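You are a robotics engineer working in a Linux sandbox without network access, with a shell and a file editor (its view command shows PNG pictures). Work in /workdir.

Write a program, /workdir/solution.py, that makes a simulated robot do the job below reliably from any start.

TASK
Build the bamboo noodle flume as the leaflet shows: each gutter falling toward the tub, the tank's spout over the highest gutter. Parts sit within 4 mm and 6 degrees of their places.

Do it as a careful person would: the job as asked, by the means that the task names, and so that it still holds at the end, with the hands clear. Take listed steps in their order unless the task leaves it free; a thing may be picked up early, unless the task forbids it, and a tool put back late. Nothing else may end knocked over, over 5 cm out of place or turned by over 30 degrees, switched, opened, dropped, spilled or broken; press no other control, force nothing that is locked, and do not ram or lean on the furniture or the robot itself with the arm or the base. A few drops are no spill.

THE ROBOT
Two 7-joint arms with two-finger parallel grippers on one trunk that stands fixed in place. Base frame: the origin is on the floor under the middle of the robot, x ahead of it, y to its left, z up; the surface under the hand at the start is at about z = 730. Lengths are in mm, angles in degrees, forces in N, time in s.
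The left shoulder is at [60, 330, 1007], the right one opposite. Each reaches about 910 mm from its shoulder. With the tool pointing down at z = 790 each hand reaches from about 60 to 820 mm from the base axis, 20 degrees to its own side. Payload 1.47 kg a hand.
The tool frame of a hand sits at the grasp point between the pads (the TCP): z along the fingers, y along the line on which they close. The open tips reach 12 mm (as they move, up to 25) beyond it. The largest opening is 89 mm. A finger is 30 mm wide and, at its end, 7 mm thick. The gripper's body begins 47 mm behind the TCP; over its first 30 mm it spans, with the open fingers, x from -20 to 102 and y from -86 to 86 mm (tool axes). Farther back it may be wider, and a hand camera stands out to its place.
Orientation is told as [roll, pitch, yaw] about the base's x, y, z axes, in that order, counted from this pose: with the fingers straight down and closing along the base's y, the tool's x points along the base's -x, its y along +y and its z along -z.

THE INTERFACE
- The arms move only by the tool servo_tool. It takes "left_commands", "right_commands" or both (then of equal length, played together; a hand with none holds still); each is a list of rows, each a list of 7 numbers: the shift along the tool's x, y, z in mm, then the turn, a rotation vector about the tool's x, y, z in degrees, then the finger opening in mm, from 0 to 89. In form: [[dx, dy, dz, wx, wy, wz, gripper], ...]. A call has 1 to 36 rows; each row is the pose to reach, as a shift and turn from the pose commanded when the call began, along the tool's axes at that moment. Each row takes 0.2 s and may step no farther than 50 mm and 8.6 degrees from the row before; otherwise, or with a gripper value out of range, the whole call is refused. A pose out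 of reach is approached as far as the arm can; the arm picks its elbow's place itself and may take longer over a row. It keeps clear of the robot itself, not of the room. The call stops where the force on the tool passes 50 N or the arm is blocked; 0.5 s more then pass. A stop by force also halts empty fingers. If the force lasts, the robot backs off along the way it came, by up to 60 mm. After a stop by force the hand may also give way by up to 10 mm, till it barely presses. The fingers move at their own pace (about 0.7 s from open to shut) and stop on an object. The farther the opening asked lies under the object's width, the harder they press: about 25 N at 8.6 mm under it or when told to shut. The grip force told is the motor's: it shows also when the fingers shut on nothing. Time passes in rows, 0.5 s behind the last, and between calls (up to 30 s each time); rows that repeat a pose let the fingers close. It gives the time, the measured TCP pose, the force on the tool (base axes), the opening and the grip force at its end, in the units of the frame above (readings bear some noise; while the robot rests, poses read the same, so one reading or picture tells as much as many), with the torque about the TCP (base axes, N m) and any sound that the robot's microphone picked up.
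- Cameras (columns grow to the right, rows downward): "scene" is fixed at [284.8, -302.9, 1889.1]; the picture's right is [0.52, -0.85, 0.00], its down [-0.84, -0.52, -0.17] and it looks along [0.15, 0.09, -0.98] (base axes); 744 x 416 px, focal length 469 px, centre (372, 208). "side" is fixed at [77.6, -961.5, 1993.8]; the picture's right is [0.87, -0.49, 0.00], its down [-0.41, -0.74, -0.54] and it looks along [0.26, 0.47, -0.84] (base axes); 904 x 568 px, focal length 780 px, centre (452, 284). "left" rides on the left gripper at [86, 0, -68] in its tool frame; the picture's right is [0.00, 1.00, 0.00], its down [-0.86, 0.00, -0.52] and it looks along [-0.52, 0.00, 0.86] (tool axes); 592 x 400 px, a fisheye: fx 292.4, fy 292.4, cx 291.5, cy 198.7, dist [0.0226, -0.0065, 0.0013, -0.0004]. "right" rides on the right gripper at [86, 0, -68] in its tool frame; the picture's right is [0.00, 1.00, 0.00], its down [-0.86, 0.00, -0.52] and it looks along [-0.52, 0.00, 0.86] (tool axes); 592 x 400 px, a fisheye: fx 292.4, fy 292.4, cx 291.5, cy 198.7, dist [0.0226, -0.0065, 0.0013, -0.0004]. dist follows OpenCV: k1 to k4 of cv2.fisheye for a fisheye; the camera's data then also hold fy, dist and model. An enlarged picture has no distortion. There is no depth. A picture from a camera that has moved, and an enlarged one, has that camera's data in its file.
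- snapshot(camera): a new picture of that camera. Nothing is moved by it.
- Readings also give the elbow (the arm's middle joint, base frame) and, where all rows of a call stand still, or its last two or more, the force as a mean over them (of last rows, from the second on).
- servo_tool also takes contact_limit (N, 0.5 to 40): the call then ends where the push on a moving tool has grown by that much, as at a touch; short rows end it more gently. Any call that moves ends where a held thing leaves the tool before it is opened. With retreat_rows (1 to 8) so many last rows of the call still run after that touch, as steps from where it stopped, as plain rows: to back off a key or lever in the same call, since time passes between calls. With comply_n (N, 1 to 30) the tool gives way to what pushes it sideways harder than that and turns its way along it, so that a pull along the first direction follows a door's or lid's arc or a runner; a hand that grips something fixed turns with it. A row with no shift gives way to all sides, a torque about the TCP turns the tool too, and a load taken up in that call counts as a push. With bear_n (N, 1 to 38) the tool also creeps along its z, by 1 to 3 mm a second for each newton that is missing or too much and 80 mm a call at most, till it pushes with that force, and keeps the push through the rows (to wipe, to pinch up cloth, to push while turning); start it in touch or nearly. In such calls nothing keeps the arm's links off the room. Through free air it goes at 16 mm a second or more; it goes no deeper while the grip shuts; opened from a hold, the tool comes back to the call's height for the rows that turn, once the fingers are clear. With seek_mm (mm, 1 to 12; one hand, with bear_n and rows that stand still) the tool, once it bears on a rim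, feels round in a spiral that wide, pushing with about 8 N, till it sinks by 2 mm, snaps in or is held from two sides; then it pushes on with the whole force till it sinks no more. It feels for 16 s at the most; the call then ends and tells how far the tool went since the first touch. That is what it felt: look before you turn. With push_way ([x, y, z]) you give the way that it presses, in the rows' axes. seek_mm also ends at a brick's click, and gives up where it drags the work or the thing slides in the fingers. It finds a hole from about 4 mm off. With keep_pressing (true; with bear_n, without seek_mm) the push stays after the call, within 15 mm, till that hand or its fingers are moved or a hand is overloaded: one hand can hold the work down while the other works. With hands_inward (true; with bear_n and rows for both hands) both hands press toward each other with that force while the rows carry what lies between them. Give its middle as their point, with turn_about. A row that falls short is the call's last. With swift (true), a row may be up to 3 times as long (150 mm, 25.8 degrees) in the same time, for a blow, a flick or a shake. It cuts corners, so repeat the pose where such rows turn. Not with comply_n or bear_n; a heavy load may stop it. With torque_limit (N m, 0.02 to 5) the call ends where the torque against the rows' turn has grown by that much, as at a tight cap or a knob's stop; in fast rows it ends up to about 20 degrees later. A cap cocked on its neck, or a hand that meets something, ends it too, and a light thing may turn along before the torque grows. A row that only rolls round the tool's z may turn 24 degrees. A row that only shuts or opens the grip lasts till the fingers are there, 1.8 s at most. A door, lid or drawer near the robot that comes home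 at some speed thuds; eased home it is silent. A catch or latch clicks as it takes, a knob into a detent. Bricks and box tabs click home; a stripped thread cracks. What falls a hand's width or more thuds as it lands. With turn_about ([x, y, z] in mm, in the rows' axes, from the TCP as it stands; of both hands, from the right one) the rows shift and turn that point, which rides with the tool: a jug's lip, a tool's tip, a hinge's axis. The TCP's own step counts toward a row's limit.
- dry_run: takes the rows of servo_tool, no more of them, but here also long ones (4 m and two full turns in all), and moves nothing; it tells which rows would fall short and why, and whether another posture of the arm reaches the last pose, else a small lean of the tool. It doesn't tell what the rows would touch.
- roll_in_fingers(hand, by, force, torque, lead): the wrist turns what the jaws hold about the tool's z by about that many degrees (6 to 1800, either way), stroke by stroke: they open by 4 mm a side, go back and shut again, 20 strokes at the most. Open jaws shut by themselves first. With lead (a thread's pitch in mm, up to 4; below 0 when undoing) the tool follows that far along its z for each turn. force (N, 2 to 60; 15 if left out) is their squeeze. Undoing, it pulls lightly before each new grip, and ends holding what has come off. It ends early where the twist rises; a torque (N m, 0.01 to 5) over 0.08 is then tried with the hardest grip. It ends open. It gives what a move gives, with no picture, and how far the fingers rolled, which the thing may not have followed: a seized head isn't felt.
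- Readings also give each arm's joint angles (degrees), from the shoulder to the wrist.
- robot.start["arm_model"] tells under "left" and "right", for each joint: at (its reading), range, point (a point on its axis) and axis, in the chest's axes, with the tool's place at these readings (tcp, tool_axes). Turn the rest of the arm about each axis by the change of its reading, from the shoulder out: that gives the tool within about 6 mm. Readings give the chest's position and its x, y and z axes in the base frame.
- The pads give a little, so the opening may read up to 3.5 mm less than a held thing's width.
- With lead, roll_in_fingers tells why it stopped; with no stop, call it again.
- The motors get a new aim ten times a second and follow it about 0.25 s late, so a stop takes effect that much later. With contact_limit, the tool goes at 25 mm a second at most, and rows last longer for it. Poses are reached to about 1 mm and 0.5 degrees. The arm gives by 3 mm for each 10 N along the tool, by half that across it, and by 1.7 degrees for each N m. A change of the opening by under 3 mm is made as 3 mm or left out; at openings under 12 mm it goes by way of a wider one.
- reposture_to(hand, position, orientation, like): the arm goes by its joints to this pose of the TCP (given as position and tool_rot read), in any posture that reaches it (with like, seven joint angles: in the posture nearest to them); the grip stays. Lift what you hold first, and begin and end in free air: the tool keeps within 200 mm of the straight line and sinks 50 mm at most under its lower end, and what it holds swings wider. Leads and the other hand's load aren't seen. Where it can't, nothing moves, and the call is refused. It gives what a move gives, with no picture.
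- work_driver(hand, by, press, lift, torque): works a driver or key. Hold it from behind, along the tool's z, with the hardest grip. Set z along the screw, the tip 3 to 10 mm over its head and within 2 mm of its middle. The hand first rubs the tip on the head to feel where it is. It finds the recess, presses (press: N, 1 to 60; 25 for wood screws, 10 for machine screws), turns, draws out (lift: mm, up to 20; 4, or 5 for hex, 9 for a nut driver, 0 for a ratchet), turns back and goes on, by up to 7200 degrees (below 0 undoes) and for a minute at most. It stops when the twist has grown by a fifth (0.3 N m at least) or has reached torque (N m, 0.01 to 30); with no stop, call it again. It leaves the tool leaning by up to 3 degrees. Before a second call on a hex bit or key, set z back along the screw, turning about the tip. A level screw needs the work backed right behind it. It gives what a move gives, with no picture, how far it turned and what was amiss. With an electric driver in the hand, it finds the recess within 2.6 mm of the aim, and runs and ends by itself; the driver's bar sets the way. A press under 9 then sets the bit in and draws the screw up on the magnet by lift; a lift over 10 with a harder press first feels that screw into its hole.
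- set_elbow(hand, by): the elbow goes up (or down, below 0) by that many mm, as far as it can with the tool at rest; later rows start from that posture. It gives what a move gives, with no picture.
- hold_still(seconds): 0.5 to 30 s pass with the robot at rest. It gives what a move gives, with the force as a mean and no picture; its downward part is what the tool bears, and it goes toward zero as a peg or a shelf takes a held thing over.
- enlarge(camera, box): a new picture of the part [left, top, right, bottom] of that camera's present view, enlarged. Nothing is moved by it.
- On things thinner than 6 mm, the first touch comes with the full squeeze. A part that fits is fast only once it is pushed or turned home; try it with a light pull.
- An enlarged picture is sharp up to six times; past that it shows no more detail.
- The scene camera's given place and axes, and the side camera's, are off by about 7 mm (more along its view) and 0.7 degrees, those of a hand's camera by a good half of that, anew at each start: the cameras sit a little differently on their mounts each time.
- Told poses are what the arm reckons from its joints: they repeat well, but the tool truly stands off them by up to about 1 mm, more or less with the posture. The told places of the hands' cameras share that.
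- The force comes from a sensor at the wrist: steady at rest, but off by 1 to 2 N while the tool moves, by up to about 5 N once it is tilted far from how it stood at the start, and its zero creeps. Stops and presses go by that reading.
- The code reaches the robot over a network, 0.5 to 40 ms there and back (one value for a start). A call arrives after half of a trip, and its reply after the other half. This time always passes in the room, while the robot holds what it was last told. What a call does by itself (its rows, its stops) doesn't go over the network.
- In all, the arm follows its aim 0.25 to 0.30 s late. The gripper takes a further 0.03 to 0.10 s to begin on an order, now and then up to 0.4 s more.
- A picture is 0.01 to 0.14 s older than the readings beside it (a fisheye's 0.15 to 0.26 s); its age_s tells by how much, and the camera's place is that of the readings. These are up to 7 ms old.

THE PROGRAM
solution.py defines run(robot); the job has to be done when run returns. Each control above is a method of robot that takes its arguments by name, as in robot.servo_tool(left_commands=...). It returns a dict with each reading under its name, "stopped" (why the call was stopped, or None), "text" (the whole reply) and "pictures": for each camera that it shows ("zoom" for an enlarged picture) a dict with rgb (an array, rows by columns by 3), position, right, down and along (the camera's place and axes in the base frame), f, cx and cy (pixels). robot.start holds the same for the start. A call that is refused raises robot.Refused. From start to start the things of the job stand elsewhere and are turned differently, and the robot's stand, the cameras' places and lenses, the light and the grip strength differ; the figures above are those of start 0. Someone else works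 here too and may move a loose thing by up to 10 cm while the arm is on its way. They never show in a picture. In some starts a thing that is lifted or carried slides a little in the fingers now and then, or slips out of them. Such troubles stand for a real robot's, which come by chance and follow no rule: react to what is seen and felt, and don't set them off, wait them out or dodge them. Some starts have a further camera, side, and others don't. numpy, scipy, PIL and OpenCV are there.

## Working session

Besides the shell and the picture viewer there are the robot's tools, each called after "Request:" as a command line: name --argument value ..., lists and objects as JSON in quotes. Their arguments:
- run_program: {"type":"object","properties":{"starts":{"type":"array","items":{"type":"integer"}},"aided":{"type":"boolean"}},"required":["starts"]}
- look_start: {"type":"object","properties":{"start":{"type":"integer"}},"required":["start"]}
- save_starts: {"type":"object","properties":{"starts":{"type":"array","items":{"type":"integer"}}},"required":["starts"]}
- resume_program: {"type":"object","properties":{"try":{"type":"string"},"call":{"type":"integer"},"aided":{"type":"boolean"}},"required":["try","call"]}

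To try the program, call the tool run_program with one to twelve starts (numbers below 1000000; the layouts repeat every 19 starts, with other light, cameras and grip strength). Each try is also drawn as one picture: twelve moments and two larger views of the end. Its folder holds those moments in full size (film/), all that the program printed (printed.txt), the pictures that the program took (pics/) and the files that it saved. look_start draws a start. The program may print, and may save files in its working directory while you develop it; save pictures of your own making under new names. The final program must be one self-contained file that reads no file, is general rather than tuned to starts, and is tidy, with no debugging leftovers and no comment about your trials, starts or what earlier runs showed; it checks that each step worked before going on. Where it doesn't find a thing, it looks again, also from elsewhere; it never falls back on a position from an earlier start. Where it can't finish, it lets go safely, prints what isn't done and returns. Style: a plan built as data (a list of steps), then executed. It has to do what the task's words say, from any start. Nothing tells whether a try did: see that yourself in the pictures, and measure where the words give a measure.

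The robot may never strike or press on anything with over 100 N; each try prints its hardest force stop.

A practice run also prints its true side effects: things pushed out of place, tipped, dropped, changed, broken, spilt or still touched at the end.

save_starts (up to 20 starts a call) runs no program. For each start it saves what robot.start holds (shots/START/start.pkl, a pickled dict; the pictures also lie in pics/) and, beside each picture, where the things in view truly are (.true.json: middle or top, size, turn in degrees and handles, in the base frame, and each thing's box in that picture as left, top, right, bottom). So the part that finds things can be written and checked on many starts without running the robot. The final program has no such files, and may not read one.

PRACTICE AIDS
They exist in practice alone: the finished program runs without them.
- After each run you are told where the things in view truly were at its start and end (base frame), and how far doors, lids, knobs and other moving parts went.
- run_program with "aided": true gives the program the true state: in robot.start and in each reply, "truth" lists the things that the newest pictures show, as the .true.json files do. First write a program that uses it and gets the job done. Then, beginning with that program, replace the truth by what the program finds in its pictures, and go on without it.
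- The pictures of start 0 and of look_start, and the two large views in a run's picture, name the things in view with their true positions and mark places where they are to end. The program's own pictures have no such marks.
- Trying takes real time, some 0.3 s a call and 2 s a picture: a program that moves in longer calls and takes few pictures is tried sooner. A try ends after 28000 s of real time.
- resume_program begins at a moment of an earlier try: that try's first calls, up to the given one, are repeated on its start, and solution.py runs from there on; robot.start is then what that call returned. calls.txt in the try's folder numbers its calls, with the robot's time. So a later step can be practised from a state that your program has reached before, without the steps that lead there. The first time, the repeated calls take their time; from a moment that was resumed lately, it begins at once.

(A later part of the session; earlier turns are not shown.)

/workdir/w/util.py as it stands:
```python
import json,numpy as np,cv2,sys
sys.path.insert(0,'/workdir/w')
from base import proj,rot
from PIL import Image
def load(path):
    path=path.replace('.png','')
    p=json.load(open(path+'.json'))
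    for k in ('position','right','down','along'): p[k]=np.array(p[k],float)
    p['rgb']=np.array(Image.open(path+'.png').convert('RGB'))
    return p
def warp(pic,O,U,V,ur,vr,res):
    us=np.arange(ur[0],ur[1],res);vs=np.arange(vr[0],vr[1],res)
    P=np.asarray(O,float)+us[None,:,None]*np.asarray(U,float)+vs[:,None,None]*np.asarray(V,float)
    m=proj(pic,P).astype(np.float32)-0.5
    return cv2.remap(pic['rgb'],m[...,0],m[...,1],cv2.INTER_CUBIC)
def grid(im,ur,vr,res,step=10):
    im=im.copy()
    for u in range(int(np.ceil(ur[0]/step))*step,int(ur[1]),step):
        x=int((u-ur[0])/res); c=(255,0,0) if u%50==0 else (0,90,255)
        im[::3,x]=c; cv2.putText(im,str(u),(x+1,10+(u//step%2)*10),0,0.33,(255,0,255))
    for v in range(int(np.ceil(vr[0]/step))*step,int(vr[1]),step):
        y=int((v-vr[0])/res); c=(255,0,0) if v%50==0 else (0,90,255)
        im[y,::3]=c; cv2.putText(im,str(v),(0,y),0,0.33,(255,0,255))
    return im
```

```bash
cd /workdir; sed -n 246,270p runs/020_start73/log.txt | cut -c1-200; sed -n 520,535p runs/020_start73/calls.txt | cut -c1-260; grep -h "verify tank" runs/01[6-9]*/log.txt runs/020*/log.txt | head -50
```

```text
 507 confirm <tank [650.1 274.6 730.1] y-55.1 t0> 0.99 [-0.2 -0.1 0.1]
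 507 plan tank left 0.14 True (650,275,799 h5 l-0 r0) (611,124,955 h-30 l-0 r0) tank
 513   robot: 3.35 times; it has an f, cx and cy of its own
 513 confirm <tank [650.0 274.2 730.1] y-55.1 t0> 0.99 [-0.0 -0.5 -0.0]
 516 gap 54.00 [0.3 -0.3 0.3]
 519   robot: 2.12 times; it has an f, cx and cy of its own
 519 load tank 0.98 foot [0.1 1.0 0.3] rot [0.0 -0.1 -0.2] 54.00
 523   robot: 2.11 times; it has an f, cx and cy of its own
 523 load tank 0.99 foot [-0.9 -0.0 -0.2] rot [0.0 -0.1 0.1] 54.00
 524 board 0.95 [-0.2 1.2 0.7]
 526   robot: stopped in row 12 (left hand): the force on the tool changed by as much as was asked; the commanded pose now lies on the row's line, as far along as the tool got
 526 lowered tank 1.42 [0.6 0.1] (0, 0)
 528   robot: 2.12 times; it has an f, cx and cy of its own
 528 load tank 0.90 foot [-0.2 -0.0 -0.6] rot [-0.2 -0.4 -0.0] 53.60
 532 board 0.96 [-0.3 -0.1 1.2]
 533   robot: 3.18 times; it has an f, cx and cy of its own
 533 verify tank 0.99 [0.1 -0.3 0.4] [-0.0 0.1 4.0]
 540   robot: 5.69 times; it has an f, cx and cy of its own
 540 confirm <lid [426.2 219.4 729.5] y0.0 t0> 1.00 [-0.2 -0.7 -0.5]
 540 plan lid left 0.63 True (426,219,769 h-20 l-0 r0) (610,126,998 h-20 l-0 r0) lid
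 544   robot: 4.53 times; it has an f, cx and cy of its own
 544 confirm <lid [426.1 219.8 729.6] y0.0 t0> 0.96 [-0.2 0.3 0.1]
 547 gap 17.20 [-0.3 0.4 -0.1]
 550   robot: 3.70 times; it has an f, cx and cy of its own
 550 load lid 0.94 foot [0.1 0.9 0.1] rot [0.6 0.9 0.0] 17.20
520 785.3 s servo_tool
521 788.9 s servo_tool
522 790.1 s hold_still
523 790.2 s enlarge
524 790.5 s snapshot
525 792.3 s servo_tool
526 795.6 s servo_tool
527 796.7 s hold_still
528 796.9 s enlarge
529 798.9 s servo_tool
530 800.9 s servo_tool
531 802.1 s hold_still
532 802.2 s snapshot
533 802.5 s enlarge
534 803.9 s servo_tool
535 807.2 s servo_tool
 528 verify tank 0.98 [0.1 -0.0 0.4] [0.1 0.0 0.0]
 605 verify tank 0.99 [-0.3 -0.2 0.0] [0.0 -0.1 0.3]
 589 verify tank 0.99 [0.4 -0.6 0.4] [0.3 -0.0 0.1]
 545 verify tank 0.99 [-0.0 0.0 0.3] [0.1 0.1 -0.5]
 621 verify tank 0.98 [-0.7 -0.0 0.3] [-0.3 -0.1 -4.3]
 665 verify tank 0.99 [-0.3 0.1 0.1] [0.2 0.1 0.1]
1216 verify tank 0.97 [0.1 0.2 0.2] [0.0 0.0 -0.0]
 917 verify tank 0.99 [0.2 0.3 0.3] [-0.0 0.1 -0.3]
 793 verify tank 1.00 [-0.1 -0.4 0.3] [0.0 0.1 0.5]
 953 verify tank 0.98 [-0.1 0.2 0.5] [-0.0 0.1 0.1]
 590 verify tank 0.98 [-0.1 -0.0 0.3] [0.0 0.0 -0.1]
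 545 verify tank 0.98 [-0.2 -0.1 0.5] [-0.1 0.1 0.2]
 534 verify tank 0.99 [0.2 -0.2 0.1] [-0.0 -0.1 -0.1]
 542 verify tank 0.99 [-0.5 0.1 0.2] [0.0 0.0 0.0]
 610 verify tank 1.00 [0.2 0.3 -0.1] [-0.0 0.1 -0.1]
 550 verify tank 0.97 [0.4 0.1 0.3] [0.0 0.2 0.1]
 533 verify tank 0.99 [0.1 -0.3 0.4] [-0.0 0.1 4.0]
```

```bash
cd /workdir; cat src/1_shapes.py
```

```text
"""Builds the bamboo noodle flume that the leaflet shows.

The hand cameras survey the table and are calibrated on the holes of the board. The parts are
then put in place one by one in the leaflet's order (see STEPS). Each part is looked at right
before it is taken, again in the fingers over its place, and once more after it has been let go.
Lengths are in mm, angles in degrees, and places in the robot's base frame unless said otherwise.
"""
import copy
import itertools
from collections import Counter, namedtuple
from functools import cached_property, lru_cache

import cv2
import numpy as np
from scipy.ndimage import gaussian_filter1d
from scipy.spatial.distance import cdist
from scipy.spatial.transform import Rotation

TABLE = 730.0
WORK_LO, WORK_HI = np.array([170.0, -1000.0]), np.array([1060.0, 620.0])
EX, EY, EZ = np.eye(3)


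# ---------------------------------------------------------------------------------------------
# Geometry
# ---------------------------------------------------------------------------------------------

def turn(vector):
    return Rotation.from_rotvec(np.asarray(vector, float), degrees=True).as_matrix()


def spin(angle):
    return turn(angle * EZ)


def unit(v):
    v = np.asarray(v, float)
    return v / (np.linalg.norm(v, axis=-1, keepdims=True) + 1e-12)


def wrap(angle):
    return (angle + 180.0) % 360.0 - 180.0


def bearing(v):
    return float(np.degrees(np.arctan2(v[1], v[0])))


def angle_between(a, b):
    return float(np.degrees(np.arccos(np.clip(unit(a) @ unit(b), -1, 1))))


def spaced(a, b, step):
    """Points from a to b, no farther apart than step."""
    a, b = np.asarray(a, float), np.asarray(b, float)
    return np.linspace(a, b, int(np.ceil(np.linalg.norm(b - a) / step)) + 1)


def lattice(lo, hi, step):
    axes = [spaced(a, b, step) for a, b in zip(lo, hi)]
    return np.stack(np.meshgrid(*axes, indexing="ij"), -1).reshape(-1, len(axes))


def box_skin(lo, hi, step):
    points = lattice(lo, hi, step)
    return points[(np.isclose(points, lo) | np.isclose(points, hi)).any(1)]


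def rays(count, start=0.0, sweep=360.0):
    a = np.radians(start + sweep * (np.arange(count) + 0.5) / count)
    return np.stack([np.cos(a), np.sin(a), 0 * a], -1)


def ring(radius, z, count=12):
    return radius * rays(count) + z * EZ


class Pose:
    def __init__(self, p=(0, 0, 0), R=np.eye(3)):
        self.p, self.R = np.array(p, float), np.array(R, float)

    def __mul__(self, other):
        return Pose(self.out(other.p), self.R @ other.R)

    def inverse(self):
        return Pose(-self.p @ self.R, self.R.T)

    def out(self, points):
        return np.asarray(points) @ self.R.T + self.p

    def into(self, points):
        return (np.asarray(points) - self.p) @ self.R

    def shifted(self, by):
        return Pose(self.p + by, self.R)

    def at_height(self, z):
        return Pose([*self.p[:2], z], self.R)

    def turned(self, R, about):
        return Pose(about + R @ (self.p - about), R @ self.R)


# ---------------------------------------------------------------------------------------------
# The things of the job
# ---------------------------------------------------------------------------------------------

class Shape:
    """A kind of thing in its own frame: the origin is under its middle, z is up.

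    cloud: points of its surface; edges: rows of point, tangent and the normals of the two faces
    that meet there; cones: round walls, whose outline depends on the viewer; marks: groups of
    points that have (weight above 0) or lack (below 0) some colours, to find the thing by when it
    stands upright; colours: those that show when it has fallen; period: the turn that repeats its
    looks, 0 if it is round; peg: the length of a thin peg on its top.
    """

    def __init__(self, name, colours, period=0, peg=0.0):
        self.name, self.colours, self.period, self.peg = name, tuple(colours.split()), period, peg
        self.cloud, self.edges = np.zeros((0, 3)), np.zeros((0, 4, 3))
        self.cones, self.marks = [], []

    @property
    def height(self):
        return self.cloud[:, 2].max()

    @property
    def radius(self):
        return np.hypot(*self.cloud[:, :2].T).max()

    def add_surface(self, points):
        self.cloud = np.vstack([self.cloud, points])

    def add_edge(self, *columns):
        self.edges = np.vstack([self.edges, np.stack(np.broadcast_arrays(*columns), 1)])

    def add_line(self, a, b, face, other_face, step=4):
        self.add_edge(spaced(a, b, step)[1:-1], unit(np.subtract(b, a)), face, other_face)

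    def add_hole(self, x, y, z, radius):
        out = rays(int(12 + radius))
        self.add_edge(radius * out + [x, y, z], np.cross(EZ, out), EZ, EZ)

    def add_lathe(self, profile, rims=(), walls=(), frame=Pose()):
        """A body of revolution; the (radius, z) profile runs from the bottom up its outside."""
        profile = np.array(profile, float)
        slopes = unit(np.diff(profile, axis=0))
        for a, b in zip(profile, profile[1:]):
            for r, z in spaced(a, b, 1.4):
                self.add_surface(frame.out(ring(r, z, int(4.5 * r) + 1)))
        for i in rims:
            r, z = profile[i]
            out = rays(int(14 + 1.4 * r))
            faces = [dz * out - dr * EZ for dr, dz in slopes[i - 1:i + 1]]
            self.add_edge(frame.out(r * out + z * EZ),
                          *[v @ frame.R.T for v in (np.cross(EZ, out), *faces)])
        self.cones += [(frame, *profile[i], *profile[i + 1], 0 * EX) for i in walls]

    def add_block(self, length, width, height):
        x, y = length / 2, width / 2
        self.add_surface(lattice([-x, -y, height], [x, y, height], 1.4))
        corners = np.array([[-x, -y, height], [x, -y, height], [x, y, height], [-x, y, height]])
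        for a, b in zip(corners, np.roll(corners, -1, 0)):
            self.add_line(a, b, EZ, EZ, step=8)

    def add_mark(self, colours, weight, *points):
        self.marks.append((tuple(colours.split()), weight, np.vstack(points)))

    def at_rest(self, R):
        """Its pose in an attitude, with its middle over the origin and its lowest point at z = 0."""
        return Pose([*-R[:2, 2] * self.height / 2, -(self.cloud @ R[2]).min()], R)

    def marks_when_turned(self, R):
        """Marks for any attitude: its colours within its outline from above, and none around."""
        points = self.cloud @ R.T
        corner = points[:, :2].min(0) - 15
        top = np.full((70, 70), -999, np.float32)
        np.maximum.at(top, tuple(np.rint((points[:, :2] - corner) / 3).astype(int).T), points[:, 2])
        narrow, wide, wider = (op(top, np.ones((k, k), np.uint8))
                               for op, k in ((cv2.erode, 3), (cv2.dilate, 3), (cv2.dilate, 5)))
        marks = []
        for weight, where, z in ((1, narrow > -999, top), (-1, (wide == -999) & (wider > -999), wider)):
            spots = np.c_[corner + 3 * np.argwhere(where), z[where]]
            marks.append((self.colours, weight, np.random.default_rng(0).permutation(spots)[:32] @ R))
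        return marks

    def outline(self, eye):
        """The edge points that face an eye, and their tangents."""
        sight = unit(eye - self.edges[:, 0])
        facing = np.einsum("nfk,nk->nf", self.edges[:, 2:], sight).max(1) > 0.12
        points, tangents = [self.edges[facing, 0]], [self.edges[facing, 1]]
        for frame, r0, z0, r1, z1, open_side in self.cones:
            seen_from = frame.into(eye)
            cosine = (r0 + (r1 - r0) / (z1 - z0) * (seen_from[2] - z0)) / np.hypot(*seen_from[:2])
            if abs(cosine) < 0.85:
                for side in (-1, 1):
                    out = spin(bearing(seen_from) + side * np.degrees(np.arccos(cosine)))[:, 0]
                    if out @ open_side <= 0:
                        a, b = frame.out([r0 * out + z0 * EZ, r1 * out + z1 * EZ])
                        points.append(spaced(a, b, 3)[1:-1])
                        tangents.append(np.broadcast_to(unit(b - a), points[-1].shape))
        points, tangents = np.vstack(points), np.vstack(tangents)
        in_sight = ~self.hides(points, eye)
        return points[in_sight], tangents[in_sight]

    def hides(self, points, eye):
        """Which of the points lie behind its own round walls."""
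        hidden = np.zeros(len(points), bool)
        on_the_way = points + np.arange(2.0, 110.0, 3.0)[:, None, None] * unit(eye - points)
        for frame, r0, z0, r1, z1, open_side in self.cones:
            q = frame.into(on_the_way)
            inside = np.hypot(q[..., 0], q[..., 1]) < np.interp(q[..., 2], [z0, z1], [r0, r1]) - 0.8
            beside = (q[..., 2] > z0) & (q[..., 2] < z1) & (q @ open_side <= 0)
            hidden |= ((inside[1:] != inside[:-1]) & beside[1:] & beside[:-1]).any(0)
        return hidden

    def lookalikes(self, pose, fallen=False):
        """The pose, and those others in which it shows much the same outline."""
        spins = {0: [0], 180: [0, 180], 360: range(0, 360, 15) if fallen else [0]}[self.period]
        flips = [0, 180] if fallen and self.period != 180 else [0]
        return [pose * Pose().turned(turn(flip * EX) @ spin(angle), (self.height - self.peg) / 2 * EZ)
                for flip in flips for angle in spins]


BOARD_TOP, HOLE_FLOOR, RECESS_FLOOR, PEG = 20.0, 7.0, 13.0, 11.0
FLUME_Y, CUP_Y = 23.1, -43.9
POST_XS = (159.0, 79.0, 19.0, -61.0, -121.0, -201.0, -275.2)       # from the tub to the tank
TUB_X, CUP_XS = 240.0, (49.0, -91.0)
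GUTTER_FRAME = Pose([0, 0, 38.1], turn(4.0 * EY))                  # the trough's axis; x falls
GUTTER_TWIN = GUTTER_FRAME * Pose(R=spin(180)) * GUTTER_FRAME.inverse()     # only the feet differ


def make_post(name, length):
    shape, cap, node = Shape(name, "green pale", peg=PEG), length - PEG, 0.62 * (length - 3)
    shape.add_lathe([(0, 0), (12, 0), (14, 3), (14, node - 2.5), (14, node + 2.5), (14, cap), (6, cap),
                     (6, length - 3), (4, length), (0, length)], rims=(2, 3, 4, 5, 8), walls=(2, 4, 6))
    shape.add_mark("pale", 0.7, ring(7, cap + 3, 8))
    shape.add_mark("pale", -0.7, ring(22, cap + 3))
    shape.add_mark("pale green", 0.5, spaced([0, 0, 22], [0, 0, cap - 8], 8))
    shape.add_mark("pale green", -0.5, [0, 0, length + 16], [0, 0, length + 24])
    return shape


def make_gutter():
    shape, frame, half = Shape("gutter", "green pale olive", 180), GUTTER_FRAME, 80.0
    arc = rays(44, 180, 180)[:, [2, 0, 1]]
    for x in spaced(-half, half, 1.4):
        shape.add_surface(frame.out(np.vstack([22 * arc, 18 * arc]) + x * EX))
    for x in (-40, 40):
        shape.add_lathe([(0, 0), (12, 0), (12, 15 - x / 15)], rims=(1,), walls=(1,), frame=Pose(x * EX))
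    shape.cones.append((frame * Pose(R=turn(90 * EY)), 21.7, -half, 21.7, half, -EX))
    along, arc = frame.R[:, 0], arc[1::3]
    for side, (radius, facing) in itertools.product((-1, 1), ((21.7, 1), (18, -1))):
        shape.add_line(*frame.out([[x, radius * side, 0] for x in (-half, half)]), EZ, EZ)
        shape.add_edge(frame.out(radius * arc + side * half * EX), np.cross(EX, arc) @ frame.R.T,
                       side * along, facing * arc @ frame.R.T)
        shape.add_line(*frame.out([[facing * half, y * side, 0] for y in (18, 22)]), EZ, EZ, 0.8)
    shape.add_mark("pale", 1, lattice([-72, -10, 36], [72, 10, 36], 20))
    shape.add_mark("pale", -0.6, lattice([-66, -32, 36], [66, 32, 36], 64))
    shape.add_mark("pale", -0.4, [-90, 0, 36], [90, 0, 36])
    return shape


def make_tank():
    shape = Shape("tank", "green pale olive", 360)
    shape.add_lathe([(0, 0), (27, 0), (27, 14), (27, 18), (27, 80), (22.4, 80), (22.4, 20), (0, 20)],
                    rims=(1, 2, 3, 4, 5), walls=(1, 2, 3))
    shape.add_lathe([(0, 0), (5, 0), (5, 29.4), (0, 29.4)], rims=(2,), walls=(1,),
                    frame=Pose([27, 0, 32.4], turn(99 * EY)))
    shape.add_mark("olive dark", 0.7, ring(14, 80))
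    shape.add_mark("olive dark", -0.7, ring(34, 80))
    shape.add_mark("pale green", 0.3, ring(25, 80), ring(25, 64))
    shape.add_mark("pale green", 0.3, spaced([36, 0, 31], [54, 0, 28], 6))
    shape.add_mark("pale green", -0.3, [[46, y, 29] for y in (-14, 14)])
    return shape


def make_lid():
    shape = Shape("lid", "wood")
    shape.add_lathe([(0, 0), (19.5, 0), (21, 7), (28, 7), (28, 11.5), (26, 13), (8.7, 13), (8.7, 25),
                     (6.5, 27), (0, 27)], rims=(3, 4, 7))
    shape.add_mark("wood", 1, ring(20, 14), ring(8, 14, 4))
    shape.add_mark("wood", -1, ring(37, 14))
    return shape


def make_vessel(name, outside, inside, foot, rim, height, wall, floor, rims=(1, 2)):
    shape = Shape(name, outside)
    shape.add_lathe([(0, 0), (foot, 0), (rim, height), (rim - wall, height), (foot - wall, floor),
                     (0, floor)], rims, walls=(1,))
    shape.add_mark(inside, 1, ring(rim - 11, height, 16), ring(rim / 3, height, 6))
    shape.add_mark(inside, -1, ring(rim + 8, height, 16))
    return shape


def make_cup():
    shape = make_vessel("cup", "red", "dark", 22.5, 28, 55, 3, 4, rims=(1, 2, 3))
    shape.add_mark("red", 0.6, ring(26, 55), ring(25, 40))
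    return shape


def make_board():
    shape = Shape("board", "wood", 360)
    shape.add_block(610, 160, BOARD_TOP)
    for x, y, radius in ([(x, FLUME_Y, 14.1) for x in POST_XS] + [(TUB_X, FLUME_Y, 47.4)]
                         + [(x, CUP_Y, 24.3) for x in CUP_XS]):
        shape.add_hole(x, y, BOARD_TOP, radius)
    shape.add_mark("wood", 0.6, lattice([-295, -70, 20], [295, 70, 20], 150))
    shape.add_mark("wood", -0.6, lattice([-280, -90, 20], [280, 90, 20], 190),
                   [[x, y, 20] for x in (-315, 315) for y in (-50, 50)])
    shape.add_mark("wood", -0.4, [[x, FLUME_Y, 20] for x in POST_XS])
    shape.add_mark("wood", 0.4, [[x, -FLUME_Y + 10, 20] for x in POST_XS])
    return shape


def make_rack():
    shape = Shape("rack", "dark", 180)
    shape.add_block(390, 46, 20)
    inside = lattice([-188, -16, 20], [188, 16, 20], 33)
    shape.add_mark("dark", 0.6, inside)
    shape.add_mark("table", -0.4, inside)
    shape.add_mark("table", 0.4, lattice([-180, -36, 20], [180, 36, 20], 72))
    shape.add_mark("dark", 0.2, [[x, y, 20] for x in (-188, 188) for y in (-14, 14)])
    shape.add_mark("dark", -0.3, [[x, y, 20] for x in (-205, 205) for y in (-14, 14)])
    return shape


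def make_carton():
    shape = Shape("carton", "blue", 180)
    shape.add_block(200, 116, 40)
    shape.add_mark("blue", 1, lattice([-92, -50, 40], [92, 50, 40], 50))
    shape.add_mark("blue", -1, box_skin([-110, -68], [110, 68], 50) @ np.eye(2, 3) + 40 * EZ)
    return shape


def make_leaflet():
    """A card that leans back along x; it is found by the pictures in its lowest row."""
    shape, face = Shape("leaflet", "table", 360), Pose(R=turn(29.5 * EY))
    shape.add_surface(face.out(lattice([0, -212, 0], [0, 212, 305], 1.4)))
    shape.add_surface(lattice([150, -212, 250], [200, 212, 250], 1.4))

    def printed(y0, z0, y1, z1):
        return face.out(spaced([0, y0, z0], [0, y1, z1], 12))

    pictures = printed(-190, 36, -80, 36), printed(-190, 56, -80, 56), printed(-40, 25, 50, 40)
    paper = (printed(-190, 18, -80, 18), printed(-190, 72, -80, 72), printed(-208, 30, -208, 60),
             printed(-65, 50, -40, 70), printed(0, 10, 60, 15))
    shape.add_mark("wood dark red olive green straw", 0.5, *pictures)
    shape.add_mark("table", -0.5, *pictures)
    shape.add_mark("table", 0.5, *paper)
    return shape


SHAPES = {shape.name: shape for shape in (
    make_board(), make_rack(), make_leaflet(), make_carton(),
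    make_vessel("tub", "birch", "birch", 43.5, 55, 36.3, 4.5, 5),
    make_vessel("basket", "straw", "straw", 35, 49, 41.8, 3, 3),
    make_cup(), make_lid(), make_tank(), make_gutter(),
    make_post("tank post", 160), make_post("long post", 128),
    make_post("medium post", 96), make_post("short post", 64))}


class Thing:
    def __init__(self, kind, pose):
        self.kind, self.shape, self.pose = kind, SHAPES[kind], pose
        self.drawn = None
        self.seat = None                            # its pose on the board, once it is in place

    @property
    def middle(self):
        return self.pose.out(self.shape.height / 2 * EZ)

    @property
    def axis(self):
        """The direction of its length."""
        return self.pose.R[:, 0 if self.kind == "gutter" else 2]

    @property
    def tilt(self):
        return angle_between(self.pose.R[:, 2], EZ)

    @property
    def ends_in_doubt(self):
        """A gutter's high end can be told from its low end only where it stands level."""
        return self.kind == "gutter" and self.tilt > 2.5

    @property
    def flat_attitude(self):
        """The nearest attitude in which its length is level."""
        return turn(np.degrees(np.arcsin(self.axis[2])) * unit(np.cross(EZ, self.axis))) @ self.pose.R

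    @property
    def top(self):
        return self.hull[:, 2].max()

    @property
    def marks(self):
        return self.shape.marks if self.tilt < 15 else self.shape.marks_when_turned(self.pose.R)

    @property
    def hull(self):
        """Enough points of its surface to bound it."""
        return self.pose.out(self.shape.cloud[::7])

    def cells(self):
        """The cells of the relief that the thing covers, and its height in each."""
        if self.drawn is None or self.drawn[0] is not self.pose:
            points = self.pose.out(self.shape.cloud)
            points = points[np.argsort(-points[:, 2])]
            cells, first = np.unique(Relief.cell(points), return_index=True)
            self.drawn = self.pose, cells, points[first, 2].astype(np.float32)
        return self.drawn[1:]


class Relief:
    """The height of the highest thing over each spot of the table."""

    STEP, LO, SIZE = 2.0, np.array([-100.0, -1200.0]), (700, 1050)

    def __init__(self, things):
        self.top = np.full(self.SIZE[0] * self.SIZE[1], TABLE, np.float32)
        for thing in things:
            cells, heights = thing.cells()
            self.top[cells] = np.maximum(self.top[cells], heights)
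        self.widened = {0: self.top}

    @classmethod
    def cell(cls, points):
        i = np.clip((points[..., :2] - cls.LO) / cls.STEP, 0, np.subtract(cls.SIZE, 1)).astype(int)
        return i[..., 0] * cls.SIZE[1] + i[..., 1]

    def under(self, points, margin=0):
        """The highest height within the margin around each point."""
        if margin not in self.widened:
            size = 2 * int(margin / self.STEP) + 1
            disc = cv2.getStructuringElement(cv2.MORPH_ELLIPSE, (size, size))
            self.widened[margin] = cv2.dilate(self.top.reshape(self.SIZE), disc).ravel()
        return self.widened[margin][self.cell(points)]

    def hides(self, points, eye):
        lengths = np.arange(2.0, 330.0, 3.0)[:, None, None]
        on_the_way = points + lengths * unit(eye - points)
        near = lengths[..., 0] < np.linalg.norm(eye - points, axis=1)
        return (near & (self.under(on_the_way) > on_the_way[..., 2] + 1)).any(0)


# ---------------------------------------------------------------------------------------------
# The gripper, in the tool's frame
# ---------------------------------------------------------------------------------------------

def tip_length(gap):
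    return float(np.interp(gap, [0, 28, 45, 60, 89], [24.5, 24, 22.3, 20, 12]))


@lru_cache(maxsize=None)
def finger_parts(gap):
    """Points on the pads, the fingers' backs and the links that carry them."""
    tip, y = tip_length(gap), gap / 2
    elbow = np.array([np.interp(gap, [5, 28, 60, 89], v)
                      for v in ([0, 0, 0, 0], [55, 65, 77, 86], [-41, -47, -57, -70])])
    knuckle = np.array([0, y + 15, tip - 44])
    one_side = (box_skin([-15, y, tip - 38], [15, y + 7, tip], 7.5),
                box_skin([-9, y + 7, tip - 48], [9, y + 15, tip - 8], 9),
                np.vstack([spaced(a + x * EX, b + x * EX, 7) for x in (-1, 0, 1) for a, b, x in (
                    (knuckle, elbow, 8 * x), (elbow, np.array([0, 45, -95]), 8 * x),
                    (knuckle - 12 * EY, np.array([0, 20, -65]), 14 * x))]))
    return [part * [1, side, 1] for side in (-1, 1) for part in one_side]


GRIPPER_BODY = np.vstack([
    box_skin([-22, -53, -78], [30, 53, -48], 11), box_skin([-38, -53, -160], [38, 53, -78], 14),
    box_skin([72, -15, -102], [110, 15, -62], 10), box_skin([37, -15, -130], [85, 15, -102], 14),
    box_skin([-57, -25, -124], [-30, 25, -78], 14),
    *[ring(46, z, 16) for z in range(-290, -150, 20)]])
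```

```bash
cd /workdir/w; cat v.py | head -30; ls ../runs/020_start73/pics | sed -n 1,400p | grep -E "^5(0|1|2|3)" | head -40; grep -l "verify tank 0.98 \[-0.7 -0.0 0.3\]" ../runs/*/log.txt
```

```text
from dev import *
# usage: v.py run cols scale call call ...  (next picture at or after each call)
r=Run(sys.argv[1]); cols=int(sys.argv[2]); s=float(sys.argv[3]); ims=[]
for a in sys.argv[4:]:
    n=min(k for k in r.files if k>=int(a)); im=r.rgb(n); W,H=int(592*s),int(400*s)
    k=min(W/im.shape[1],H/im.shape[0]); im=cv2.resize(im,None,fx=k,fy=k,interpolation=cv2.INTER_AREA if k<1 else cv2.INTER_CUBIC)[:H,:W]
    ims.append(label(np.pad(im,((0,H-im.shape[0]),(0,W-im.shape[1]),(0,0))),n))
sheet(ims,cols)
501_zoom.json
501_zoom.png
502_right.json
502_right.png
506_zoom.json
506_zoom.png
510_right.json
510_right.png
511_zoom.json
511_zoom.png
517_right.json
517_right.png
518_zoom.json
518_zoom.png
525_right.json
525_right.png
526_zoom.json
526_zoom.png
532_zoom.json
532_zoom.png
537_zoom.json
537_zoom.png
538_right.json
538_right.png
../runs/016_start56/log.txt
```

```bash
cd /workdir/w; sed -n 1,60p dev.py; python3 v.py 020_start73 3 0.8 513 519 523 528 532 533
```

```text
import sys,glob,json,time,re
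sys.path.insert(0,'/workdir/w')
import numpy as np, cv2
from PIL import Image
from util import load
np.set_printoptions(precision=2,suppress=True,linewidth=200)
for f in sorted(glob.glob('/workdir/src/[1-9]_*.py')): exec(compile(open(f).read(),f,'exec'))
CAMT=Pose([86,0,-68],np.array([[0,1,0],[-0.8563,0,-0.5165],[-0.5165,0,0.8563]]).T)
def mkview(f,mount,gap=89):
    p=load(f); cam=Pose(p['position'],np.transpose([p[k] for k in ('right','down','along')]))
    v=View(p,cam*CAMT.inverse(),gap,mount); v.file=f; return v
def runviews(run):
    fs=[f for f in sorted(glob.glob(f'{run}/pics/*.png')) if '/000' not in f and 'zoom' not in f]
    M=[np.zeros(6),np.zeros(6)]
    return [mkview(f,M[int('left' in f)]) for f in fs],M
PAL=np.array([[200,200,200],[220,120,40],[255,255,0],[0,200,0],[110,110,0],[20,20,20],[255,0,0],[255,0,255],[0,255,255],[0,0,255]])
def classimg(v):
    im=(v.colours@PAL+(1-v.colours.sum(1,keepdims=True))*255).reshape(400,592,3); im[~v.free]*=0.5; return im.astype(np.uint8)
def overlay(v,things,s=2,relief=None):
    im=cv2.resize(v.picture['rgb'],None,fx=s,fy=s,interpolation=cv2.INTER_CUBIC)
    for t in things:
        tr=Trace(v,t,Relief([o for o in things if o is not t]) if relief is None else relief,3)
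        P=tr.points if len(t.shape.edges) else t.pose.out(np.vstack([m[2] for m in t.shape.marks]))
        for u in (v.project(P)+.5)*s-.5:
            cv2.circle(im,(int(u[0]*16),int(u[1]*16)),10,(255,0,255),-1,cv2.LINE_AA,4)
    return im
def crop(v,things,t,s=4,size=400,relief=None):
    im=overlay(v,things,s,relief); u=((v.project(t.middle)+.5)*s).astype(int)
    im=np.pad(im,((size,size),(size,size),(0,0))); u=np.clip(u,0,[592*s,400*s])+size
    return im[u[1]-size//2:u[1]+size//2,u[0]-size//2:u[0]+size//2]
def sheet(ims,cols,out='/workdir/w/m1.png'):
    ims=list(ims)+[np.zeros_like(ims[0])]*(-len(ims)%cols)
    Image.fromarray(np.vstack([np.hstack(ims[i:i+cols]) for i in range(0,len(ims),cols)])).save(out)
_t=open('/workdir/w/devtail.py').read(); exec(_t[_t.index('def _fmt'):_t.index('def note')])
QUIET=[False]; _N=[0]
def note(*a):
    if not QUIET[0]: print(f"{_N[0]:4d}",*map(_fmt,a))
fmt=_fmt; NCALL=_N

import pickle,os
class Run:
    """Recorded calls of a try, with the pictures."""
    def __init__(s,name):
        s.dir=f'/workdir/runs/{name}'; s.R=[]; f=open(s.dir+'/rec.pkl','rb')
        while True:
            try: s.R.append(pickle.load(f))
            except Exception: break
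        fs=sorted([x for x in glob.glob(s.dir+'/pics/*.png') if not os.path.basename(x).startswith('000')],key=lambda x:int(os.path.basename(x).split('_')[0]))
        sn=[i for i,r in enumerate(s.R) if r[0] in('snapshot','enlarge')]
        if len(fs)!=len(sn): print('pics',len(fs),'snaps',len(sn))
        s.files=dict(zip(sn,fs)) if len(fs)<=len(sn) else dict(zip(sn,fs[-len(sn):]))
        s.log=open(s.dir+'/log.txt').read().split('\n')
        m=[l for l in s.log if ' mounts ' in l]
        s.mounts={'left':np.zeros(6),'right':np.zeros(6)}
        if m:
            a=re.findall(r'\[([^\]]*)\]',m[min(1,len(m)-1)]); s.mounts={'left':np.array(a[0].split(),float),'right':np.array(a[1].split(),float)}
    def reading(s,n,side):
        while f'{side}_position' not in s.R[n][2]: n-=1
        r=s.R[n][2]
        return Pose(r[f'{side}_position'],Rotation.from_euler('xyz',r[f'{side}_tool_rot'],degrees=True).as_matrix()@TOLD_ZERO),r[f'{side}_finger_gap']
```

View /workdir/w/m1.png

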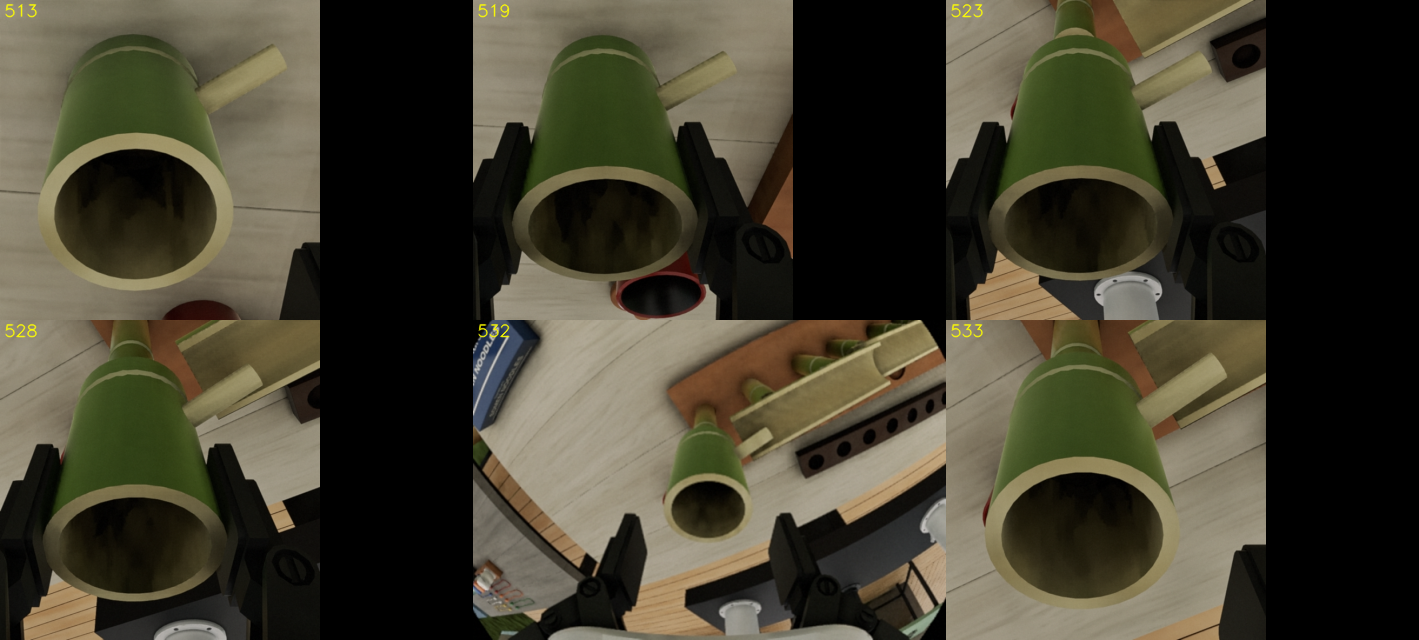

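```bash
cd /workdir; for k in basket "tub" "lid" "first cup" "second cup"; do echo "== $k"; grep -H "verify $k" runs/016*/log.txt runs/020*/log.txt | sed 's#runs/##; s#/log.txt##' | awk '{$2="";print}' | cut -c1-90 | head -28; done; sed -n 1,171p src/3_world.py | grep -n -A8 "def is_covered"
```

```text
== basket
016_start48:  verify basket 0.95 [1.4 -0.4 1.5] [-0.0 -0.1 -0.0]
016_start48:  verify basket 1.00 [1.0 -0.5 1.1] [-0.1 -0.0 0.0]
016_start49:  verify basket 0.87 [0.7 0.1 0.6] [-1.1 1.0 -0.0]
016_start49:  verify basket 1.00 [1.1 -0.1 1.5] [0.0 -0.1 0.0]
016_start51:  verify basket 0.98 [-0.7 0.1 -0.5] [-1.2 1.6 0.0]
016_start51:  verify basket 1.00 [0.2 0.1 1.0] [0.1 0.0 -0.0]
016_start52:  verify basket 0.87 [1.6 0.2 0.5] [-0.8 0.9 -0.0]
016_start52:2011  basket 1.00 [2.0 0.3 1.3] [0.4 0.2 -0.0]
016_start54:  verify basket 0.98 [-1.1 0.5 1.5] [0.1 0.1 0.0]
016_start54:  verify basket 1.00 [-0.9 0.1 1.0] [-0.1 0.0 0.0]
016_start56:  verify basket 0.92 [-0.7 0.6 1.7] [-0.2 0.1 0.0]
016_start56:  verify basket 1.00 [-0.5 0.4 1.7] [-0.0 -0.0 0.0]
020_start62:  verify basket 0.96 [-1.9 1.0 1.5] [0.1 0.0 0.0]
020_start62:  verify basket 1.00 [-1.6 0.7 1.2] [0.1 -0.0 -0.0]
020_start62:  verify basket 1.00 [-1.4 0.3 0.9] [0.1 -0.0 -0.0]
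020_start64:  verify basket 0.99 [0.2 1.0 1.8] [0.2 -0.0 0.0]
020_start64:  verify basket 1.00 [0.3 0.4 1.3] [0.0 -0.0 0.0]
020_start65:  verify basket 0.97 [-1.3 -0.2 1.3] [-0.2 0.2 0.0]
020_start65:  verify basket 1.00 [-1.1 -0.5 1.5] [0.1 -0.1 0.0]
020_start67:  verify basket 0.97 [-1.2 0.9 1.4] [0.1 0.1 0.0]
020_start67:  verify basket 1.00 [-1.1 0.5 1.2] [-0.0 -0.1 0.0]
020_start71:  verify basket 0.95 [1.1 0.3 1.6] [0.0 0.0 -0.0]
020_start71:  verify basket 1.00 [1.2 0.2 1.0] [0.0 -0.0 -0.0]
020_start72:  verify basket 0.88 [0.6 -0.3 0.6] [-0.6 1.1 0.0]
020_start72:  verify basket 1.00 [1.0 -0.5 1.3] [0.0 -0.1 0.0]
020_start73:  verify basket 0.94 [1.1 -0.7 0.0] [-1.2 1.3 -0.0]
020_start73:  verify basket 1.00 [1.4 -0.4 1.3] [0.1 -0.2 -0.0]
== tub
016_start48:  verify tub 0.99 [0.8 0.6 0.0] [-0.1 0.2 -0.0]
016_start49:  verify tub 1.00 [-0.9 -0.9 0.2] [-0.1 0.1 0.0]
016_start51:  verify tub 1.00 [-0.2 0.2 0.3] [-0.0 0.2 0.0]
016_start52:  verify tub 0.99 [0.7 -0.9 -0.3] [-0.2 0.1 -0.0]
016_start54:  verify tub 0.97 [1.6 -0.8 -0.2] [-0.1 0.1 -0.0]
016_start56:  verify tub 0.99 [-0.7 -0.9 0.4] [-0.2 0.1 -0.0]
020_start62:  verify tub 0.97 [0.5 -0.9 0.1] [-0.1 0.1 -0.0]
020_start64:  verify tub 1.00 [0.3 0.3 0.1] [-0.0 0.2 0.0]
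020_start65:  verify tub 0.99 [-0.7 -0.9 -0.0] [-0.1 0.1 0.0]
020_start67:  verify tub 0.99 [-0.6 -0.3 -0.1] [-0.1 0.2 -0.0]
020_start71:  verify tub 1.00 [1.0 -0.0 -0.2] [-0.1 0.2 0.0]
020_start72:  verify tub 0.96 [0.7 -0.9 0.2] [-0.3 0.2 0.0]
020_start73:  verify tub 0.98 [0.6 0.4 0.0] [-0.0 0.0 -0.0]
== lid
016_start48:  verify lid 0.89 [0.4 0.5 -0.3] [-0.6 0.0 -0.0]
016_start48:  verify lid 0.90 [0.3 0.6 -0.4] [-0.2 -0.1 0.0]
016_start49:  verify lid 0.88 [-0.2 0.1 -0.8] [-0.7 0.2 -0.0]
016_start49:  verify lid 0.90 [-0.3 0.7 -0.7] [-0.1 -0.2 -0.0]
016_start51:  verify lid 0.94 [-0.2 0.2 -0.4] [-0.7 0.3 -0.0]
016_start51:  verify lid 1.00 [0.5 1.4 -0.1] [-0.2 -0.1 0.0]
016_start54:  verify lid 0.88 [0.6 -0.2 -0.3] [-0.6 0.3 -0.0]
016_start54:  verify lid 0.92 [0.7 0.3 -0.3] [-0.1 0.1 0.0]
016_start56:  verify lid 0.87 [-0.4 -0.6 -0.1] [-0.8 0.3 0.0]
016_start56:  verify lid 0.90 [0.0 -0.2 -0.4] [-0.0 -0.0 -0.0]
020_start62:  verify lid 0.90 [0.2 -0.5 -0.2] [-0.4 -0.2 -0.0]
020_start62:  verify lid 0.89 [0.1 -0.6 -0.3] [-0.2 -0.3 -0.0]
020_start64:  verify lid 0.87 [0.9 -0.8 -0.6] [-0.8 -0.2 -0.0]
020_start64:  verify lid 0.94 [0.3 -0.3 -0.5] [-0.1 0.2 0.0]
020_start65:  verify lid 0.88 [0.4 0.2 -0.2] [-0.7 0.2 0.0]
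020_start65:  verify lid 0.93 [0.5 0.5 -0.5] [-0.1 -0.0 0.0]
020_start67:  verify lid 0.94 [-0.2 -0.4 -0.5] [-0.8 0.1 -0.0]
020_start67:  verify lid 0.89 [-0.4 -0.0 -0.1] [-0.2 -0.1 -0.0]
020_start71:  verify lid 0.90 [0.1 0.4 -0.8] [-0.9 0.1 -0.0]
020_start71:  verify lid 0.90 [0.5 0.5 -0.6] [-0.2 0.1 -0.0]
020_start72:  verify lid 0.86 [0.1 -0.8 -0.5] [-0.6 -0.4 0.0]
020_start72:  verify lid 0.96 [0.0 -0.5 -0.1] [-0.5 -0.1 -0.0]
020_start73:  verify lid 0.86 [0.4 -0.2 -0.3] [-0.8 0.2 -0.0]
020_start73:  verify lid 0.88 [0.6 0.2 0.1] [-0.1 -0.0 -0.0]
== first cup
016_start48:  verify first cup 1.00 [0.0 0.6 0.6] [0.0 0.0 0.0]
016_start48:  verify first cup 1.00 [0.0 0.4 -0.3] [0.1 -0.2 -0.0]
016_start49:  verify first cup 1.00 [-1.7 -0.2 0.3] [-0.3 0.4 -0.0]
016_start49:  verify first cup 1.00 [-1.0 -0.7 0.3] [0.3 0.1 0.0]
016_start51:  verify first cup 1.00 [0.8 -0.4 0.0] [0.3 -0.3 -0.0]
016_start51:  verify first cup 1.00 [1.1 -0.5 -0.1] [-0.2 0.2 0.0]
016_start52:1923  first cup 0.99 [0.1 0.4 0.2] [-0.0 -0.1 0.0]
016_start52:1983  first cup 1.00 [0.0 0.1 -0.2] [0.2 0.2 -0.0]
016_start54:  verify first cup 1.00 [0.1 1.2 -0.1] [0.2 -0.1 -0.0]
016_start54:  verify first cup 1.00 [-0.0 1.4 -0.5] [0.1 0.2 0.0]
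016_start56:  verify first cup 1.00 [-0.0 1.2 0.3] [-0.3 -0.6 0.0]
016_start56:  verify first cup 0.96 [0.1 0.9 0.6] [-0.0 0.1 0.0]
020_start62:  verify first cup 1.00 [0.3 0.4 0.0] [-0.0 -0.4 -0.0]
020_start62:  verify first cup 0.97 [0.2 0.2 -0.2] [-0.1 0.1 0.0]
020_start64:  verify first cup 1.00 [0.3 0.4 0.4] [0.0 -0.2 -0.0]
020_start64:  verify first cup 1.00 [0.9 0.4 -0.2] [-0.6 0.3 -0.0]
020_start65:  verify first cup 1.00 [-1.2 1.5 0.2] [-0.2 0.3 -0.0]
020_start65:  verify first cup 1.00 [-1.7 1.2 0.3] [0.1 0.1 0.0]
020_start67:  verify first cup 1.00 [1.6 1.3 0.6] [-0.1 0.1 0.0]
020_start67:  verify first cup 0.96 [1.1 1.3 0.0] [0.1 0.0 0.0]
020_start71:  verify first cup 1.00 [-0.4 0.0 -0.3] [-0.2 -0.2 0.0]
020_start71:  verify first cup 1.00 [-1.0 -0.1 -0.0] [0.3 0.1 0.0]
020_start72:  verify first cup 1.00 [-0.2 -0.1 0.4] [0.0 -0.2 -0.0]
020_start72:  verify first cup 0.95 [0.4 -0.2 -0.2] [-0.2 0.0 0.0]
020_start73:  verify first cup 1.00 [-0.7 0.4 -0.1] [0.1 0.4 -0.0]
020_start73:  verify first cup 1.00 [0.1 -0.0 -0.3] [0.3 -0.1 0.0]
== second cup
016_start48:  verify second cup 1.00 [0.3 0.2 0.2] [-0.0 -0.2 -0.0]
016_start48:  verify second cup 1.00 [0.2 0.4 0.2] [0.3 -0.0 -0.0]
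016_start49:  verify second cup 1.00 [-0.3 0.2 0.4] [-0.0 0.3 -0.0]
016_start49:  verify second cup 1.00 [-0.3 0.4 0.4] [0.3 0.0 0.0]
016_start51:  verify second cup 0.98 [-1.4 0.5 -0.1] [0.1 0.1 0.0]
016_start51:  verify second cup 1.00 [-1.4 0.5 0.0] [0.1 0.0 0.0]
016_start52:1970  second cup 1.00 [-0.2 -1.0 0.1] [-0.1 0.3 0.0]
016_start52:1977  second cup 1.00 [-0.5 -0.9 -0.2] [0.2 0.1 0.0]
016_start54:  verify second cup 1.00 [-0.4 0.2 -0.2] [0.1 0.2 0.0]
016_start54:  verify second cup 1.00 [-0.5 0.3 -0.1] [0.1 0.1 -0.0]
016_start56:  verify second cup 0.99 [-1.6 -0.6 0.5] [-0.3 0.2 -0.0]
016_start56:  verify second cup 1.00 [-1.1 -0.3 0.7] [0.3 0.0 0.0]
020_start62:  verify second cup 1.00 [-0.4 0.0 -0.0] [-0.1 -0.3 0.0]
020_start62:  verify second cup 1.00 [-0.3 0.3 -0.1] [0.3 -0.0 0.0]
020_start64:  verify second cup 1.00 [-0.6 0.0 0.2] [-0.2 -0.2 0.0]
020_start64:  verify second cup 1.00 [-0.4 0.2 0.1] [0.3 0.0 0.0]
020_start65:  verify second cup 1.00 [-0.0 -0.1 0.1] [0.2 0.1 -0.0]
020_start65:  verify second cup 1.00 [-0.3 -0.2 -0.1] [0.1 0.1 -0.0]
020_start67:  verify second cup 1.00 [-0.5 0.4 0.1] [0.0 -0.1 0.0]
020_start67:  verify second cup 1.00 [-0.2 0.5 0.2] [0.2 0.0 0.0]
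020_start71:  verify second cup 1.00 [-0.3 0.5 -0.0] [-0.1 -0.2 0.0]
020_start71:  verify second cup 1.00 [-0.3 0.6 -0.2] [0.3 0.1 0.0]
020_start72:  verify second cup 0.99 [0.5 0.9 0.1] [-0.1 -0.2 -0.0]
020_start72:  verify second cup 1.00 [0.6 1.2 0.1] [0.3 0.0 0.0]
020_start73:  verify second cup 1.00 [-0.4 -0.7 0.0] [0.3 0.0 -0.0]
020_start73:  verify second cup 1.00 [-0.7 -0.9 0.1] [0.3 -0.1 0.0]
61:    def is_covered(self, thing):
62-        cells, heights = thing.cells()
63-        return np.mean(self.relief(thing, self.board).top[cells] > heights) > 0.5
64-
65-    def could_rest(self, thing):
66-        """Whether it touches the table or known things so that they would bear it."""
67-        hull, middle = thing.hull, thing.middle
68-        contacts = np.float32(hull[hull[:, 2] < self.relief(thing).under(hull, 4) + 7, :2])
69-        return (len(contacts) > 0 and middle[2] > TABLE + 8
```

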